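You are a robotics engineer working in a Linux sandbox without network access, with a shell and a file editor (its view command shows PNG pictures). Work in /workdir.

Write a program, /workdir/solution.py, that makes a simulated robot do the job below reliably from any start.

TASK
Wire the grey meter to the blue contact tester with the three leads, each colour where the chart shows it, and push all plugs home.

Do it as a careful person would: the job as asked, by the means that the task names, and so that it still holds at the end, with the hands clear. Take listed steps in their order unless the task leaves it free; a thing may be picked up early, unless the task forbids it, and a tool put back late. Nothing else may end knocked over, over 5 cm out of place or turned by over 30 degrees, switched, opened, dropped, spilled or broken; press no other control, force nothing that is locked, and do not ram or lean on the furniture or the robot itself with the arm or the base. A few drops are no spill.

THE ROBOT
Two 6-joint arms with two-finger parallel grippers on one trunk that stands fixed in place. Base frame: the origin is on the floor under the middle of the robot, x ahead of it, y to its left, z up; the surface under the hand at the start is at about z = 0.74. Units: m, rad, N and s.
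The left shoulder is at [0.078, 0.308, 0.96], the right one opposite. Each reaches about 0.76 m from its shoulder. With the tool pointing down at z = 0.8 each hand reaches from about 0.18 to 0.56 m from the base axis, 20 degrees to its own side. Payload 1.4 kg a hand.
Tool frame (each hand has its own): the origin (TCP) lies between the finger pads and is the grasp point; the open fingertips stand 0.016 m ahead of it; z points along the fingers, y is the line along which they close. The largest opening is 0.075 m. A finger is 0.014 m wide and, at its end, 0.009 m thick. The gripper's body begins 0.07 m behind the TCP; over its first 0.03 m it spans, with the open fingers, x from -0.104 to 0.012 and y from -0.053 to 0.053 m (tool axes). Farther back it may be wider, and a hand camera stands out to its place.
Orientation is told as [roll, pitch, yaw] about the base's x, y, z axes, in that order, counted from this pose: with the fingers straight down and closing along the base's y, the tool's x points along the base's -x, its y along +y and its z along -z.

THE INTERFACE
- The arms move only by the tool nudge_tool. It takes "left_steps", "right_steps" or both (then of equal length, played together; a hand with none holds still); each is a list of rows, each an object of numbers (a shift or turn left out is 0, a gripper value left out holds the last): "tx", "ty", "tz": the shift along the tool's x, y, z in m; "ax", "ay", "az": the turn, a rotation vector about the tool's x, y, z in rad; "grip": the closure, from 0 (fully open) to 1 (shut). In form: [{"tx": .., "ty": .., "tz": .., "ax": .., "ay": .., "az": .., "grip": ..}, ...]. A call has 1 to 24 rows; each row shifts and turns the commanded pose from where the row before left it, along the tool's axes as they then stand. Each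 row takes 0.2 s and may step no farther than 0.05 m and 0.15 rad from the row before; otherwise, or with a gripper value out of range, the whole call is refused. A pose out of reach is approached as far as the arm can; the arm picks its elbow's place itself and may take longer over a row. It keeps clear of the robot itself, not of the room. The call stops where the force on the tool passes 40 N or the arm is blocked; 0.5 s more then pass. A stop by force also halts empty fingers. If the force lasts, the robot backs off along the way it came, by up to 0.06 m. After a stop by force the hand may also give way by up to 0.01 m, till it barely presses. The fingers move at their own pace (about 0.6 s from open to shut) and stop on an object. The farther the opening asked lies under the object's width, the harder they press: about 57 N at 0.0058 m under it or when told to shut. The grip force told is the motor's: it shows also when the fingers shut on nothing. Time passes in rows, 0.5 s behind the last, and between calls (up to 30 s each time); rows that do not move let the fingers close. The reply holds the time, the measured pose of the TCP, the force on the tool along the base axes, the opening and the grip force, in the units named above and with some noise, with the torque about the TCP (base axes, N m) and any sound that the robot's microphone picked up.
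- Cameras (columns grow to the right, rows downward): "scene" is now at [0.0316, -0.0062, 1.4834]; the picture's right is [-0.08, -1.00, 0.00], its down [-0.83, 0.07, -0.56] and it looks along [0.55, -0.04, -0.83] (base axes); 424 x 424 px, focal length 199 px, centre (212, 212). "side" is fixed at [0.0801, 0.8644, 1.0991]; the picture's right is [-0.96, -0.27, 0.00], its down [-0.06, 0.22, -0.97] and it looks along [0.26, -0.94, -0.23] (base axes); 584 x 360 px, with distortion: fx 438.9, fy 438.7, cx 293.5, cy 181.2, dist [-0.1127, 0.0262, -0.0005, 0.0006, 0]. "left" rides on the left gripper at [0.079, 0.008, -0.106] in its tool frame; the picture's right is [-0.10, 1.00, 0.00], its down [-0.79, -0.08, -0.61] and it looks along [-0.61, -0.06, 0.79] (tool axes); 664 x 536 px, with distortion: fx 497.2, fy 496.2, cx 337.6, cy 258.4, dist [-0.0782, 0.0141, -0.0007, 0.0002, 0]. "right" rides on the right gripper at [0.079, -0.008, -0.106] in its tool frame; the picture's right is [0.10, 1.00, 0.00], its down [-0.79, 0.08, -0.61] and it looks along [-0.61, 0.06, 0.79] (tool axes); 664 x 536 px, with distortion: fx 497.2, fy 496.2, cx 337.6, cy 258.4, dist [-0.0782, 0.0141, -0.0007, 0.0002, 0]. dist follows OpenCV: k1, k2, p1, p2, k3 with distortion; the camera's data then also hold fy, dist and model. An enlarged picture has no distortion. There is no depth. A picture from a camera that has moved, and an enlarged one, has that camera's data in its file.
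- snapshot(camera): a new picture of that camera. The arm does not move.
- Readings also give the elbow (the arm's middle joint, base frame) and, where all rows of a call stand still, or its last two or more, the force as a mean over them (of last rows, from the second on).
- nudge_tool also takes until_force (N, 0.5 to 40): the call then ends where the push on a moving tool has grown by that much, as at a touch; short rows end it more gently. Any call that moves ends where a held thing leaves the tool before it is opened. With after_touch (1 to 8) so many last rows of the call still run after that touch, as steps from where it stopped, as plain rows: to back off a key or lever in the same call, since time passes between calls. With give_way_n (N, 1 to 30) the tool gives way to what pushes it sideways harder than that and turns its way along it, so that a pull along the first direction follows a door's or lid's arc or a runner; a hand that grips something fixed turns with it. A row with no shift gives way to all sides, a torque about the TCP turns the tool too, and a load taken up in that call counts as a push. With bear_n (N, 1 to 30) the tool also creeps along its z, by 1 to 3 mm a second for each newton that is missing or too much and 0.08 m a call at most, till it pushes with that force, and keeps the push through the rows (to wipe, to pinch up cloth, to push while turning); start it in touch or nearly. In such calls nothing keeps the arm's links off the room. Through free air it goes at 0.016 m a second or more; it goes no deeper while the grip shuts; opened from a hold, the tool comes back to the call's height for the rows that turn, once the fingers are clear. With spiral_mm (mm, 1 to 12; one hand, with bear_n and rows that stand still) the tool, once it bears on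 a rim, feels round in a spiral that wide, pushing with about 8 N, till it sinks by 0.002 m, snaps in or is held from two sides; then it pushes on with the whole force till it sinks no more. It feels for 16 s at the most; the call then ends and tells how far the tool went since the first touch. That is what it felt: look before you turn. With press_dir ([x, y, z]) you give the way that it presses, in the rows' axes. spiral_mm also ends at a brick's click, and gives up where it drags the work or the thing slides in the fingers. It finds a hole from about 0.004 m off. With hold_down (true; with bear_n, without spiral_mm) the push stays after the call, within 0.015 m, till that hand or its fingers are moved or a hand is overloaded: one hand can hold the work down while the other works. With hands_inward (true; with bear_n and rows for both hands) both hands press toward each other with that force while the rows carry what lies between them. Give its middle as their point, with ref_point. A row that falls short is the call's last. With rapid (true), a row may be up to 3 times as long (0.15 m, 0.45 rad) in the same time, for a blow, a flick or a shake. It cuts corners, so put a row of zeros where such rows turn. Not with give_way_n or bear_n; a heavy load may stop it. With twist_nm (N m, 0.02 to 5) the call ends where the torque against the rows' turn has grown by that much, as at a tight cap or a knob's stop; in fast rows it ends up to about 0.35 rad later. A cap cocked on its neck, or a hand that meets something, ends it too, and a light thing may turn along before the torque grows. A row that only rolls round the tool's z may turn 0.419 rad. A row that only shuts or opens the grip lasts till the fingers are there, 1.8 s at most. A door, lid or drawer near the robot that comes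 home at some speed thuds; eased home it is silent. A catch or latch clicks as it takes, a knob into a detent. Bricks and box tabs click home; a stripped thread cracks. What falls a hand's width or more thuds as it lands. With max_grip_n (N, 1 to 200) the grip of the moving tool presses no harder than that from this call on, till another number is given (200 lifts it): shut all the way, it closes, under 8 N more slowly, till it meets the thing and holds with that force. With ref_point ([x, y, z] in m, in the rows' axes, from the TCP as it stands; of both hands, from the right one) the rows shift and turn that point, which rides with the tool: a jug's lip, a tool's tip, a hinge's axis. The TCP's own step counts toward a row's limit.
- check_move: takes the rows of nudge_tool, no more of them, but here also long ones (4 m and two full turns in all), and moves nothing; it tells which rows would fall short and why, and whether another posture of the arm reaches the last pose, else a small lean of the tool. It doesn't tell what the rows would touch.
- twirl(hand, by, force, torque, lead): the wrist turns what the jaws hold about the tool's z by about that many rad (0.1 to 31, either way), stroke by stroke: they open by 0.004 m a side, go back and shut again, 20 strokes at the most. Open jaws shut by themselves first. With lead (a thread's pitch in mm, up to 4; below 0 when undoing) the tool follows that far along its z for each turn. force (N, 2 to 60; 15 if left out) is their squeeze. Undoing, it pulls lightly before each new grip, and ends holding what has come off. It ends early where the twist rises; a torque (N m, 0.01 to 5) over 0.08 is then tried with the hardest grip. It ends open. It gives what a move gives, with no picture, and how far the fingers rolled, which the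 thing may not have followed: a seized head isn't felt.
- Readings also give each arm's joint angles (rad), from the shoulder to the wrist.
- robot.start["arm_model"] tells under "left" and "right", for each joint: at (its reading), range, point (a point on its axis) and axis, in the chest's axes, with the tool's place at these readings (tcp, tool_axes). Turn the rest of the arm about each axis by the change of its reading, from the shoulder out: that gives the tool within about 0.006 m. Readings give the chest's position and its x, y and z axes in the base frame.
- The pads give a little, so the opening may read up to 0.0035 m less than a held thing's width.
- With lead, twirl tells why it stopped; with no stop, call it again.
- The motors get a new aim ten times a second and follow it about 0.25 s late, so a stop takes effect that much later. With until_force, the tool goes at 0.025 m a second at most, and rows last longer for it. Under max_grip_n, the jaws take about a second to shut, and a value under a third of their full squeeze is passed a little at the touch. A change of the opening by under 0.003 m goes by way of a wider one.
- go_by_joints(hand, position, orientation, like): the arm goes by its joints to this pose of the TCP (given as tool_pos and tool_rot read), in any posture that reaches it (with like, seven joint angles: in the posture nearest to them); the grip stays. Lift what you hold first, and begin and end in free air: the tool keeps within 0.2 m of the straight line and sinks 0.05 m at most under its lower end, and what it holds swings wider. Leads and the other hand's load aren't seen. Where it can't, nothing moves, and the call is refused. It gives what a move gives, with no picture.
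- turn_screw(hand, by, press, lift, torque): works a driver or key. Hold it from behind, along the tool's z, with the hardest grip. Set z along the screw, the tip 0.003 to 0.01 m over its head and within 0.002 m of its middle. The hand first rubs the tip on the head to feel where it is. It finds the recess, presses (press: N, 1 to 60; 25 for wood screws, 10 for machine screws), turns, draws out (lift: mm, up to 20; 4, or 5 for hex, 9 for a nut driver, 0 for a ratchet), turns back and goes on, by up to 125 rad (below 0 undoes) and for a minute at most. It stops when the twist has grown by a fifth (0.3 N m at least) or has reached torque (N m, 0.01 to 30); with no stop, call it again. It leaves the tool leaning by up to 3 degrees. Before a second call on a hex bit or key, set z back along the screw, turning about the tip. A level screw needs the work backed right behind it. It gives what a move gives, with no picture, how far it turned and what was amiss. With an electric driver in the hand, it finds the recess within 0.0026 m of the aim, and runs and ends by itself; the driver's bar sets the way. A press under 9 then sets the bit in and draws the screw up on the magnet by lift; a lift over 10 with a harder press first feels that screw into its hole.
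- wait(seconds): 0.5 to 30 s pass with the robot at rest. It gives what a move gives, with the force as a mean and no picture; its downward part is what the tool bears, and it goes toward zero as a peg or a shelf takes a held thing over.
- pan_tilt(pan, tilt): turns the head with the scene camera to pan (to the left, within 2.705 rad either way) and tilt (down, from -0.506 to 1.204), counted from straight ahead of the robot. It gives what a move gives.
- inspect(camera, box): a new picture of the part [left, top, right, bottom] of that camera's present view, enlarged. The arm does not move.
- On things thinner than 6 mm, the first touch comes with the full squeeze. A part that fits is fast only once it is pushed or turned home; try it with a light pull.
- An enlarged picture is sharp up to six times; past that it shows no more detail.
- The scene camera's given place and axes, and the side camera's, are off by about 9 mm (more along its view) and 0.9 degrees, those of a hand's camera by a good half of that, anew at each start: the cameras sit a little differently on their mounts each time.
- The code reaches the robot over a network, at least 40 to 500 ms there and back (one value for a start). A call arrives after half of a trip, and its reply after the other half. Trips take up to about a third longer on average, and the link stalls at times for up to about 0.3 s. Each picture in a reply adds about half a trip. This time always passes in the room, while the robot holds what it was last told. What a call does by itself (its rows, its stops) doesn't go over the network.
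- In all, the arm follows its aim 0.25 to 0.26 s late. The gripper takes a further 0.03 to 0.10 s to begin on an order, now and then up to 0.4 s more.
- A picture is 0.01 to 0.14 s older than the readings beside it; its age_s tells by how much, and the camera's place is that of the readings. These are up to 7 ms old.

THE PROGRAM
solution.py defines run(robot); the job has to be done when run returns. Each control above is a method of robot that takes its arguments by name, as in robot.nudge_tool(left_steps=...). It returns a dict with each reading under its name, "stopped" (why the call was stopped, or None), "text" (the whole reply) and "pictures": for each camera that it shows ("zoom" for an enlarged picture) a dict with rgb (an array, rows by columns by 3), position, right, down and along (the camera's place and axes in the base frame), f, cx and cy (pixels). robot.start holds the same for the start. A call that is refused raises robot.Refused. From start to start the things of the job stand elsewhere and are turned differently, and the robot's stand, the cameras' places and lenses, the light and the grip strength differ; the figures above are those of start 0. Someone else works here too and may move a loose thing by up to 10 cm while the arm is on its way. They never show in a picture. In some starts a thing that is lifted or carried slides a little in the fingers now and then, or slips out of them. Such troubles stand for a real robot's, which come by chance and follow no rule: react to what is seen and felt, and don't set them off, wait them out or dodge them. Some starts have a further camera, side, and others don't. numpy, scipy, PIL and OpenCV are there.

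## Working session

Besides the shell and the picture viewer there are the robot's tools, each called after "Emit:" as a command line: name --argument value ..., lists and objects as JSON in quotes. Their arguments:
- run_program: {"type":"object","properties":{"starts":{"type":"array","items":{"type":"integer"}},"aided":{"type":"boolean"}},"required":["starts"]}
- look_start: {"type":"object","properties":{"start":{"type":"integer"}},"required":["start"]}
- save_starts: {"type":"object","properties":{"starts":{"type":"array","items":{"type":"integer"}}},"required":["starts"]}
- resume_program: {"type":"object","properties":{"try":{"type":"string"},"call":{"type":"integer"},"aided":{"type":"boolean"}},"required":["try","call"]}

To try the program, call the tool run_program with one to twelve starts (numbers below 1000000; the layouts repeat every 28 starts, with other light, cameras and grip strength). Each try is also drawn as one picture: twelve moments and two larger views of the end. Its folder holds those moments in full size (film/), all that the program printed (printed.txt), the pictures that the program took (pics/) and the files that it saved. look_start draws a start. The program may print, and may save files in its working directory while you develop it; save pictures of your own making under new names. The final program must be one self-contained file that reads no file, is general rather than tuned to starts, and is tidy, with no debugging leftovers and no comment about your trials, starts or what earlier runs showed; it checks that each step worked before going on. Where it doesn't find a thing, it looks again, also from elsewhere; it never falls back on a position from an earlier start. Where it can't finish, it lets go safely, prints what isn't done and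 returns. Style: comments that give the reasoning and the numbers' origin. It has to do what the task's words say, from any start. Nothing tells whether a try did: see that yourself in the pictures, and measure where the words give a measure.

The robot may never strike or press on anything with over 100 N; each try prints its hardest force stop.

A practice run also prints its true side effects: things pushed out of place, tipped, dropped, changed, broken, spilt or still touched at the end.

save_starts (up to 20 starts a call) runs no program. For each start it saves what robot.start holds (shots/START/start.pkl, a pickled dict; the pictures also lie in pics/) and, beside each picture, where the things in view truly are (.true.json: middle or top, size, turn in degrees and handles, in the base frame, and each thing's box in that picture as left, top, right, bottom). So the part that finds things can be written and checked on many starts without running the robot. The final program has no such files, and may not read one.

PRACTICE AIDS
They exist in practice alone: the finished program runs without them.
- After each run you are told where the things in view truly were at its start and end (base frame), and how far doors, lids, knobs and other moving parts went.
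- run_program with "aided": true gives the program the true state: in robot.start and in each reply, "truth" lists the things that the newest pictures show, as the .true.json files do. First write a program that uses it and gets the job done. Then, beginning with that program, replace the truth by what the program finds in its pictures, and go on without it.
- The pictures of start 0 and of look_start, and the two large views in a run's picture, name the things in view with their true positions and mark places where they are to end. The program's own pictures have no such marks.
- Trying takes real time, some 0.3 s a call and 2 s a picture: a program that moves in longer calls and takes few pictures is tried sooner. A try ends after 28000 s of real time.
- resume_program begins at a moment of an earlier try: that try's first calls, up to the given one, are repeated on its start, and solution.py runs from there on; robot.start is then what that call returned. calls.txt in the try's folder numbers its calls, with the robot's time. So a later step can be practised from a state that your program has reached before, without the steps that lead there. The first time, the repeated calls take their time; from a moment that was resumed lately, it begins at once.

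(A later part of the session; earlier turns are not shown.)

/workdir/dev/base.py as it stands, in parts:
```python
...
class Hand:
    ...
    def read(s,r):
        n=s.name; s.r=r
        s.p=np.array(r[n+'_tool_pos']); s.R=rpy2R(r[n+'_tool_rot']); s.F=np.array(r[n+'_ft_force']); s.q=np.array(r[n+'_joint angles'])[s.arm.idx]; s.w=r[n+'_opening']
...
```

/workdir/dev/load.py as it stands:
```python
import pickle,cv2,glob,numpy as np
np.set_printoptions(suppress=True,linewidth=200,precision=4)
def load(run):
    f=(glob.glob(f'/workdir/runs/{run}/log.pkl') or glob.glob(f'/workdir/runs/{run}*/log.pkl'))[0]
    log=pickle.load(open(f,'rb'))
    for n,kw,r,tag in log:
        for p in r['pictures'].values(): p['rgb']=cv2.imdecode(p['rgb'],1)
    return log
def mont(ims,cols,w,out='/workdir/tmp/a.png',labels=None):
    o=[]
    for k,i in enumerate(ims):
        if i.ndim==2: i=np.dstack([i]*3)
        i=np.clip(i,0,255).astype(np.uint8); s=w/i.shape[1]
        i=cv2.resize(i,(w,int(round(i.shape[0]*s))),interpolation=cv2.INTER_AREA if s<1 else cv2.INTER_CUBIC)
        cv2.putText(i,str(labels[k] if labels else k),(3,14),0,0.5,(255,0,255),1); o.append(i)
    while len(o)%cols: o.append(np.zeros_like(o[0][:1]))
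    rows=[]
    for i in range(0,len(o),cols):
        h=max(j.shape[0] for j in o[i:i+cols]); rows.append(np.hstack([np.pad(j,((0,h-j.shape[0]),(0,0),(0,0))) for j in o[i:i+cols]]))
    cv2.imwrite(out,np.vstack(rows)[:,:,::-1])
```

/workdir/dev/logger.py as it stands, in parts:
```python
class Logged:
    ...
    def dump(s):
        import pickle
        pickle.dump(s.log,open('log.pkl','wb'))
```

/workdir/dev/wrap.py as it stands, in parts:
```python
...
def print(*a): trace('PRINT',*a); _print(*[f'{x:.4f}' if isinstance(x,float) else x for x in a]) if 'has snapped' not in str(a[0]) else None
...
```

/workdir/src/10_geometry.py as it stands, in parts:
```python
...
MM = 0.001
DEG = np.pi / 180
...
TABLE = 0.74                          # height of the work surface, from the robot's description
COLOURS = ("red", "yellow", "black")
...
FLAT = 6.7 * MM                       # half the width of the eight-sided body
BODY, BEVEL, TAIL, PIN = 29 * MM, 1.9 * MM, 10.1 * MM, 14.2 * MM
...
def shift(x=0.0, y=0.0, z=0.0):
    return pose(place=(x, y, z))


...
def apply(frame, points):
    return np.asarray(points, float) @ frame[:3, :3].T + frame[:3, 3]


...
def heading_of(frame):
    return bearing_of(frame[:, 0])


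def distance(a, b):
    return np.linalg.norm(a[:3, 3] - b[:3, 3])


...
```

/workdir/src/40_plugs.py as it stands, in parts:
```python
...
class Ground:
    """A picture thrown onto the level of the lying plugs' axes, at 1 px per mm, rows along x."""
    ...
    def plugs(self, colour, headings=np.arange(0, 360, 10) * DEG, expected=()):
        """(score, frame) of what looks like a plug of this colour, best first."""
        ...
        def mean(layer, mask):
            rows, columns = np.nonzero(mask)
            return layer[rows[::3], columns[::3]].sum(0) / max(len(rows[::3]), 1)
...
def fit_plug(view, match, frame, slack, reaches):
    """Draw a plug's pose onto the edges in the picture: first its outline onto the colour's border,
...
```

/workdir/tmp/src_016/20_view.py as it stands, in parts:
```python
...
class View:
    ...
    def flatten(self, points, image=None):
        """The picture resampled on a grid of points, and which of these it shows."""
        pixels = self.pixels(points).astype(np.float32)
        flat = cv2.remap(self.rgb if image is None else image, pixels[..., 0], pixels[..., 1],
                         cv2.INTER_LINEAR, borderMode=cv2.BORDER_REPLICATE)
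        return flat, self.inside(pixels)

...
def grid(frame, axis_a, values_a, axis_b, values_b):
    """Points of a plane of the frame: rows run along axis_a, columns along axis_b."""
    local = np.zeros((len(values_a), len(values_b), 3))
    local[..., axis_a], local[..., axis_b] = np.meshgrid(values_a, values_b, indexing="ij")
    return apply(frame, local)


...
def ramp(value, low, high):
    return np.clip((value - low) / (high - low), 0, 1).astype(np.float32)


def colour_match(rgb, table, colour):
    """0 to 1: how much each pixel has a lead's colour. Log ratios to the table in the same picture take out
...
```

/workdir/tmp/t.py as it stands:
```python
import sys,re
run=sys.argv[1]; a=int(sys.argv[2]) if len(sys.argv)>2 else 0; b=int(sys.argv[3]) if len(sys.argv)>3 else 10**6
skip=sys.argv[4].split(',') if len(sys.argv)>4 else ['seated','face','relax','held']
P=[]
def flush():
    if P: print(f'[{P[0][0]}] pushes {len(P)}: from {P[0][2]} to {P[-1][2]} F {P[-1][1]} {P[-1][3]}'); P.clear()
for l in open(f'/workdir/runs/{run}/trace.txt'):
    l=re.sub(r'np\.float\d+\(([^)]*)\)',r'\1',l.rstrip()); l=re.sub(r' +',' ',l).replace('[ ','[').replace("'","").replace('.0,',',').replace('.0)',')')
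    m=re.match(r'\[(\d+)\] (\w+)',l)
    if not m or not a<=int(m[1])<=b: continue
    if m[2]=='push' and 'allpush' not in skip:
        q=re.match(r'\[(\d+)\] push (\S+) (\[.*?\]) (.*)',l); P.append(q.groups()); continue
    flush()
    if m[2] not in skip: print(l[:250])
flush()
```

View /workdir/tmp/a.png

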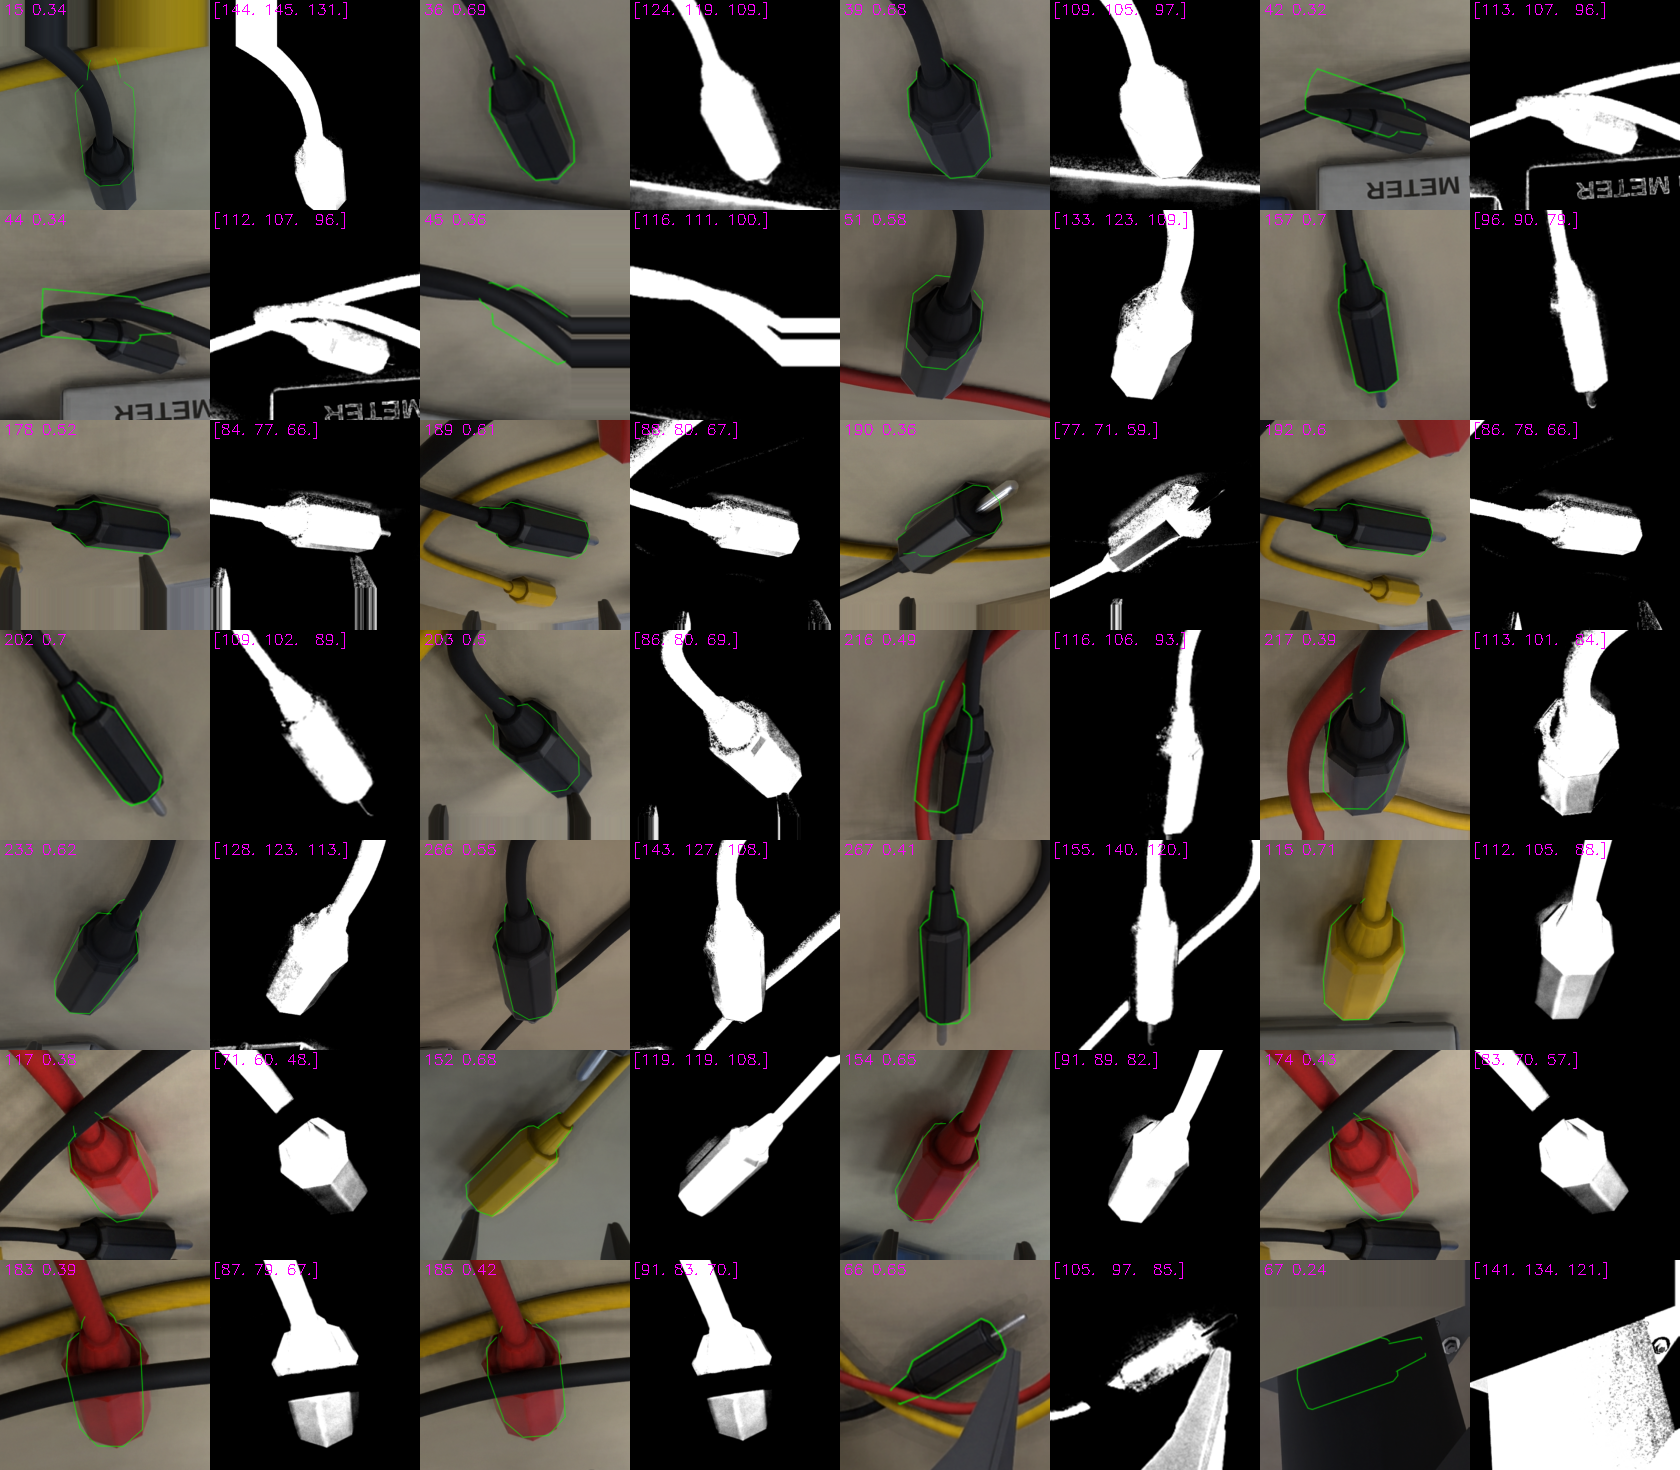

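```bash
cd /workdir && cat > tmp/bk2.py <<'E'
exec(open('/workdir/dev/lib.py').read())
import multiprocessing as mp
cv2.setNumThreads(1)
D=pickle.load(open('tmp/sees.pkl','rb'))
def obj(cls,d): o=cls.__new__(cls); o.__dict__=dict(d); return o
def ground_of(d,v):
    g=Ground.__new__(Ground); span=np.arange(-d['reach']-70*MM,d['reach']+70*MM,MM); m=apply(d['prior'],[-BODY/2,0,0])
    g.eye=v.frame[:3,3]; g.points=grid(shift(m[0],m[1],TABLE+FLAT),0,span,1,span); flat,_=v.flatten(g.points); g.shown=d['shown']; g.table=d['table']
    g.match={c:colour_match(flat,g.table,c)*g.shown for c in COLOURS}; return g
def wide(rgb,table,colour,lo,hi):
    m=colour_match(rgb,table,colour); red,green,blue=np.moveaxis(np.log((rgb+8)/(table+8)),-1,0)
    if colour=='black': return np.maximum(m,ramp(-np.maximum(red,blue),lo,hi))
    return m
def see(d,var):
    v=obj(View,d['view']); v.rgb=v.rgb.astype(np.float32); g=ground_of(d,v); plug=d['prior']; colour=d['colour']; reach=d['reach']; swing=180 if d['first'] else 20
    middle=plug@shift(-BODY/2); headings=heading_of(plug)+np.arange(-swing,swing+1,10)*DEG
    match=wide(v.rgb,g.table,colour,*var['dark']) if 'dark' in var else colour_match(v.rgb,g.table,colour)
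    if 'soft' in var and colour!='black':
        red,green,blue=np.moveaxis(np.log((v.rgb+8)/(g.table+8)),-1,0)
        match=ramp(red-np.maximum(green,blue),0.12,0.45) if colour=='red' else ramp(np.minimum(red,green)-blue,0.2,0.6)
    fits=[(0.0,None)]; n=0
    seeds=[f for _,f in g.plugs(colour,headings,[middle[:3,3]])+[(0,plug)] if distance(f@shift(-BODY/2),middle)<1.5*reach]
    def fit(f):
        fr,o=fit_plug(v,match,f,var.get('slack',[0.15,0.1,0.3,0.03,0.03,0.012]),np.array(var.get('reaches',[4,2.5,1.2,0.7,0.5,0.4]))*MM)
        return o-var.get('zp',0)*((apply(fr,[-BODY/2,0,0])[2]-TABLE-FLAT)/(20*MM))**2,fr
    for f in seeds+[seeds[0]@o for o in var.get('more',[])]:
        if max(fits,key=cost_of)[0]<var.get('good',0.75): fits.append(fit(f)); n+=1
    o,f=max(fits,key=cost_of); return o,f,n
def job(a): 
    try: return see(D[a[0]],a[1])
    except Exception as e: print(a[0],e); return 0,None,0
if __name__=='__main__':
    V=eval(sys.argv[1]); sel=[n for n,d in enumerate(D) if not 67<=n<=75 and n!=45 and (d['sc']<0.8 or n%6==0)]
    res={}
    with mp.Pool(2) as P:
        for name,var in V.items():
            t=time.time(); R=P.map(job,[(n,var) for n in sel]); res[name]=dict(zip(sel,R))
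            sc=np.array([r[0] for r in R]); print(name,len(sel),'mean %.3f'%sc.mean(),'<.5',(sc<0.5).sum(),'<.65',(sc<0.65).sum(),'<.75',(sc<0.75).sum(),'fits',sum(r[2] for r in R),'%.0fs'%(time.time()-t),[(n,round(float(r[0]),2)) for n,r in zip(sel,R) if r[0]<0.65],flush=True)
    pickle.dump(res,open('tmp/bk2.pkl','wb'))
E
OMP_NUM_THREADS=1 python tmp/bk2.py "{'v0':{},'dark':{'dark':(0.45,0.8)},'dark2':{'dark':(0.3,0.6)},'soft':{'dark':(0.45,0.8),'soft':1}}"
```

```text
v0 91 mean 0.783 <.5 11 <.65 16 <.75 31 fits 128 38s [(42, 0.41), (117, 0.44), (119, 0.38), (154, 0.64), (174, 0.43), (178, 0.52), (183, 0.39), (185, 0.44), (189, 0.61), (190, 0.35), (203, 0.38), (216, 0.39), (217, 0.41), (233, 0.62), (266, 0.55), (267, 0.41)]
dark 91 mean 0.802 <.5 8 <.65 11 <.75 26 fits 123 30s [(36, 0.61), (38, 0.63), (42, 0.38), (117, 0.44), (119, 0.38), (154, 0.64), (174, 0.43), (183, 0.39), (185, 0.44), (203, 0.48), (217, 0.4)]
dark2 91 mean 0.807 <.5 7 <.65 13 <.75 22 fits 119 21s [(42, 0.41), (43, 0.65), (66, 0.55), (117, 0.44), (119, 0.38), (154, 0.64), (174, 0.43), (183, 0.39), (185, 0.44), (203, 0.65), (216, 0.64), (217, 0.46), (233, 0.54)]
soft 91 mean 0.825 <.5 4 <.65 7 <.75 23 fits 118 17s [(36, 0.61), (38, 0.63), (42, 0.38), (183, 0.46), (185, 0.53), (203, 0.48), (217, 0.4)]
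```

```bash
cd /workdir && OMP_NUM_THREADS=1 python tmp/bk2.py "{'soft':{'dark':(0.35,0.7),'soft':1,'zp':0.3},
'more':{'dark':(0.35,0.7),'soft':1,'zp':0.3,'more':[shift(7*MM),shift(-7*MM),shift(y=4*MM),shift(y=-4*MM)]},
'more_r':{'dark':(0.35,0.7),'soft':1,'zp':0.3,'more':[shift(7*MM),shift(-7*MM),pose(turn([0.3,0,0])),pose(turn([-0.3,0,0]))]},
'more_rr':{'dark':(0.35,0.7),'soft':1,'zp':0.3,'reaches':[6,4,2.5,1.2,0.7,0.5,0.4],'more':[shift(7*MM),shift(-7*MM),pose(turn([0.3,0,0])),pose(turn([-0.3,0,0]))]},
'tight':{'dark':(0.35,0.7),'soft':1,'zp':0.3,'slack':[0.1,0.03,0.3,0.03,0.03,0.002],'more':[shift(7*MM),shift(-7*MM),pose(turn([0.3,0,0])),pose(turn([-0.3,0,0]))]},
}"
```

```text
soft 91 mean 0.815 <.5 3 <.65 10 <.75 23 fits 118 41s [(36, 0.55), (38, 0.6), (42, 0.33), (66, 0.64), (183, 0.42), (185, 0.51), (203, 0.62), (217, 0.42), (233, 0.54), (260, 0.55)]
more 91 mean 0.837 <.5 2 <.65 5 <.75 14 fits 192 45s [(42, 0.38), (66, 0.64), (183, 0.47), (185, 0.51), (260, 0.55)]
more_r 91 mean 0.841 <.5 1 <.65 6 <.75 13 fits 191 28s [(36, 0.59), (42, 0.35), (183, 0.61), (185, 0.62), (203, 0.65), (260, 0.65)]
more_rr 91 mean 0.835 <.5 1 <.65 6 <.75 18 fits 213 37s [(36, 0.61), (38, 0.61), (42, 0.33), (183, 0.61), (185, 0.61), (260, 0.63)]
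tight 91 mean 0.831 <.5 3 <.65 7 <.75 15 fits 207 55s [(42, 0.52), (44, 0.6), (183, 0.36), (185, 0.42), (187, 0.56), (203, 0.14), (242, 0.63)]
```

```bash
cd /workdir && python tmp/t.py 017_start48 0 3000 seated,face,relax,held,line,push,see,grip | cut -c1-200; python tmp/s4.py 017_start48:1,2,3,4,5,6,7,8
```

```text
[23] loose [(black, 0.78, 483, -193, -50), (red, 0.91, 722, -249, -50), (red, 0.8, 260, -596, -60), (yellow, 0.94, 265, -447, -30), (yellow, 0.9, 560, -66, -30)]
[25] search [0.2 -0.5 0.7] [(black, 0.72, 185, -478, -40)]
[27] search [0.1 -0.5 0.7] []
[31] search [0.7 -0.3 0.7] []
[31] JOB (black, meter, 3) right [482.8 -192.7 746.7 0. 0. -50. ] plug 0.89
[37] plan plug 0.89 0.00 [-34.2 0. 9.6 180. 45. 180. ]
[66] pushes 10: from [-13.3 -0.1 4.1] to [1. -1.2 0.4] F 3.50 [-9.4 -1. 4.5] snap
[77] PRINT The black plug has snapped into the meters socket 4.
[87] loose [(red, 0.91, 722, -249, -50), (red, 0.8, 260, -596, -60), (yellow, 0.94, 266, -447, -30), (yellow, 0.9, 560, -66, -30)]
[87] JOB (yellow, meter, 1) right [560. -65.8 746.7 0. 0. -30. ] plug 0.89
[91] plan plug 0.89 0.00 [-34.2 0. 9.6 180. 45. 180. ]
[115] pushes 16: from [-12.1 0.2 3.1] to [3.2 -2.1 1.5] F 9.50 [-8.9 -0.6 -0.6] snap
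[132] PRINT The yellow plug has snapped into the meters socket 2.
[141] loose [(red, 0.92, 722, -249, -50), (red, 0.8, 260, -596, -60), (yellow, 0.94, 265, -448, -30)]
[143] search [0.5 -0.3 0.7] []
[143] JOB (yellow, tester, 3) right [265. -447.8 746.7 0. 0. -30. ] carry 9.63
[146] PRINT Trying again: the fingers have no room at the yellow plug.
[154] loose [(red, 0.91, 722, -249, -50), (red, 0.81, 260, -596, -60), (yellow, 0.94, 265, -448, -30)]
[154] JOB (red, meter, 0) right [721.8 -248.7 746.7 0. 0. -50. ] plug 3.37
[160] plan plug 4.88 40.00 [-34.2 0. 9.6 180. 45. 180. ]
[200] pushes 12: from [-14.2 0.2 1.5] to [-0.9 -1.6 1.8] F 9.50 [-10.3 -2.6 -0.6] snap
[213] PRINT The red plug has snapped into the meters socket 1.
[223] loose [(red, 0.79, 265, -591, -40), (yellow, 0.92, 265, -449, -30)]
[223] JOB (red, tester, 1) right [264.6 -590.9 746.7 0. 0. -40. ] drag 8.70
[227] PRINT Trying again: there is no room to draw the red lead.
[237] loose [(red, 0.79, 265, -591, -40), (yellow, 0.92, 265, -449, -30)]
[237] JOB (yellow, tester, 3) right [265. -448.8 746.7 0. 0. -30. ] drag 13.15
[256] drag 1.84 3.30 [199.7 -427.9 755.6 180. -8. -170. ] [213.6 -268.5 760.6 180. -8. -170. ]
[267] loose [(yellow, 0.92, 265, -446, -20)]
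[267] JOB (yellow, tester, 3) right [265.1 -445.6 746.7 0. 0. -20. ] plug 14.29
[273] plan plug 13.62 30.00 [-32. 0. 10.6 180. 17. 180. ]
[287] covered 0.20
[287] PRINT Trying again: another lead lies between the fingers with the yellow plug.
[309] loose [(yellow, 0.93, 270, -434, 0)]
[309] JOB (yellow, tester, 3) right [270. -433.6 746.7 0. 0. 0. ] drag 13.68
[328] drag -1.26 3.40 [201. -445.9 755.6 -180. -8. -160. ] [190.7 -407.2 760.6 -180. -8. -160. ]
[339] loose [(yellow, 0.87, 258, -387, 10)]
[339] JOB (yellow, tester, 3) right [257.7 -387.1 746.7 0. 0. 10. ] carry 6.11
[345] plan carry 6.21 0.00 [-12.5 0. 10.1 180. -8. 180. ]
[382] loose [(yellow, 0.86, 189, -567, -40)]
[382] JOB (yellow, tester, 3) right [188.6 -566.9 746.7 0. 0. -40. ] plug 3.13
[387] plan plug 2.78 0.00 [-32. 0. 10.6 180. 17. 180. ]
[414] pushes 12: from [-13.7 -0.1 1.3] to [-0.5 -0.5 1.2] F 9.50 [-9.2 -0.2 -5.3] snap
[427] PRINT The yellow plug has snapped into the testers socket 4.
[436] loose []
[438] search [0.1 -0.6 0.7] []
[438] JOB (red, tester, 1) right [162.1 -329.5 746.7 0. 0. 170. ] drag 8.70
[461] drag -1.14 4.30 [283. -344.5 755.6 180. -8. 180. ] [324.5 -190. 760.6 180. -8. 180. ]
[462] STOP stopped in row 14 (right hand): the force on the tool changed by as much as was asked; the commanded pose now lies on the rows line, as far along as the tool got [1.5 -2.1 0.3]
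[462] PRINT Trying again: the right arm was stopped (stopped in row 14 (right hand): the force on the tool changed by as much as was asked; the commanded pose now lies on the rows line, as far along a
[465] OFF [-18.5 2.4 5.3 0.9 -0.3 1.9] [-1.3 0.1 -2.4]
[473] loose []
[473] JOB (red, tester, 1) right [162.1 -305.7 746.7 0. 0. -170. ] drag 13.31
[485] drag 1.73 2.20 [314.3 -263. 754.8 180. 0. -150. ] [394.3 -124.4 759.8 180. 0. -150. ]
[485] PRINT Trying again: the fingers did not get the red lead alone.
[495] loose []
[495] JOB (black, tester, 0) right [166.9 -299.6 746.7 0. 0. -160. ] drag 12.40
[510] drag 0.24 3.40 [349.3 -264.2 756. 180. 15. 160. ] [441.1 -133.1 761. 180. 15. 160. ]
[511] STOP stopped in row 9 (right hand): the force on the tool changed by as much as was asked; the commanded pose now lies on the rows line, as far along as the tool got [1. -1.7 0.5]
[511] PRINT Trying again: the right arm was stopped (stopped in row 9 (right hand): the force on the tool changed by as much as was asked; the commanded pose now lies on the rows line, as far along as
[514] OFF [-21.2 -3.9 -7.8 -0.3 -0.2 2.5] [-0.1 0.7 2.2]
[522] loose [(black, 0.75, 228, -411, -50)]
[522] JOB (black, tester, 0) right [171.1 -356.2 746.7 0. 0. 140. ] drag 14.52
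[525] PRINT Trying again: the hands camera does not show the black lead.
[533] loose [(black, 0.77, 227, -410, -50)]
[533] JOB (black, tester, 0) right [171.1 -356.2 746.7 0. 0. 140. ] drag 17.52
[536] PRINT Trying again: the hands camera does not show the black lead.
[544] loose [(black, 0.77, 227, -410, -50)]
[544] JOB (black, tester, 0) right [167. -362.1 746.7 0. 0. 150. ] drag 16.69
[548] PRINT Trying again: the hands camera does not show the black lead.
[556] loose [(black, 0.76, 228, -411, -50)]
[558] search [0.2 -0.5 0.7] []
[562] search [0.1 -0.5 0.7] [(red, 0.71, 155, -501, -60)]
[562] JOB (red, tester, 1) right [155.2 -501.3 746.7 0. 0. -60. ] carry 7.00
[569] plan carry 7.04 -10.00 [-12.5 0. 10.1 180. -8. 180. ]
[609] loose [(black, 0.75, 226, -406, -30), (red, 0.95, 402, -286, 10)]
[609] JOB (red, tester, 1) right [401.7 -286.1 746.7 0. 0. 10. ] plug 0.89
[614] plan plug 0.89 0.00 [-34.5 0. 10.1 180. 40. 180. ]
[649] pushes 17: from [-12.7 0.7 2.8] to [1.7 -0.3 0.1] F 17.00 [-23.1 -3.3 6.2]
[668] stays [-6.2 -0.2 -1. 0.3 -4.1 0.8]
[675] regrip 11.60 [-36.8 0. 10.1 180. 40. 180. ] -6.22 0.81
[676] pushes 12: from [-5.2 -1.6 -0.1] to [1.3 -0.3 2.4] F 14.00 [-11.4 -2.6 -2.8] snap
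[689] PRINT The red plug has snapped into the testers socket 2.
[698] loose [(black, 0.75, 226, -406, -30)]
[700] search [0.2 -0.4 0.7] []
[704] search [0.1 -0.5 0.7] []
[708] search [0.1 -0.5 0.7] []
[712] search [0.3 -0.4 0.7] []
[716] search [0.3 -0.5 0.7] []
[719] search [0.1 -0.6 0.7] []
[723] search [0.5 -0.3 0.7] []
[726] search [0.7 -0.3 0.7] []
[728] search [0.2 -0.2 0.7] []
[730] search [0.3 -0.2 0.7] []
[732] search [0.3 -0.1 0.7] []
[734] search [0.2 -0.3 0.7] []
[736] search [0.4 -0.1 0.7] []
[738] search [0.3 -0.3 0.7] []
[740] search [0.3 -0.3 0.7] []
[742] search [0.4 -0.2 0.7] []
[744] search [0.5 -0. 0.7] []
[746] search [0.3 -0.4 0.7] []
[748] search [0.5 -0.1 0.7] []
[751] search [0.3 -0.4 0.7] []
[753] search [0.4 -0.3 0.7] []
[755] search [0.5 0. 0.7] []
[757] search [0.5 -0.1 0.7] []
[759] search [0.5 -0.3 0.7] []
[761] search [0.5 -0.2 0.7] []
[763] search [0.6 -0. 0.7] []
[765] search [0.4 -0.4 0.7] []
[768] search [0.6 -0.1 0.7] []
[772] search [0.2 -0.6 0.7] []
[775] search [0.6 -0.1 0.7] []
[779] search [0.6 -0.2 0.7] []
[782] search [0.2 -0.6 0.7] []
[784] search [0.7 -0.2 0.7] []
[786] search [0.5 -0.5 0.7] []
[789] search [0.3 -0.6 0.7] []
[791] search [0.2 -0.7 0.7] []
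[795] search [0.7 -0.2 0.7] []
[795] PRINT Not done: the black plug is not home in the testers socket 1.
017_start48 [3, 8, 17, 81, 135, 148, 217, 231, 261, 303, 333, 376, 430, 467, 489, 516, 527, 538, 550, 603, 692]
wall 0.37899999999999995 -0.2700000000000001
wall 0.37899999999999995 -0.2700000000000001
wall 0.37899999999999995 -0.2700000000000001
wall 0.37899999999999995 -0.2700000000000001
wall 0.37899999999999995 -0.2700000000000001
wall 0.37899999999999995 -0.2700000000000001
wall 0.37899999999999995 -0.2700000000000001
wall 0.37899999999999995 -0.2700000000000001
```

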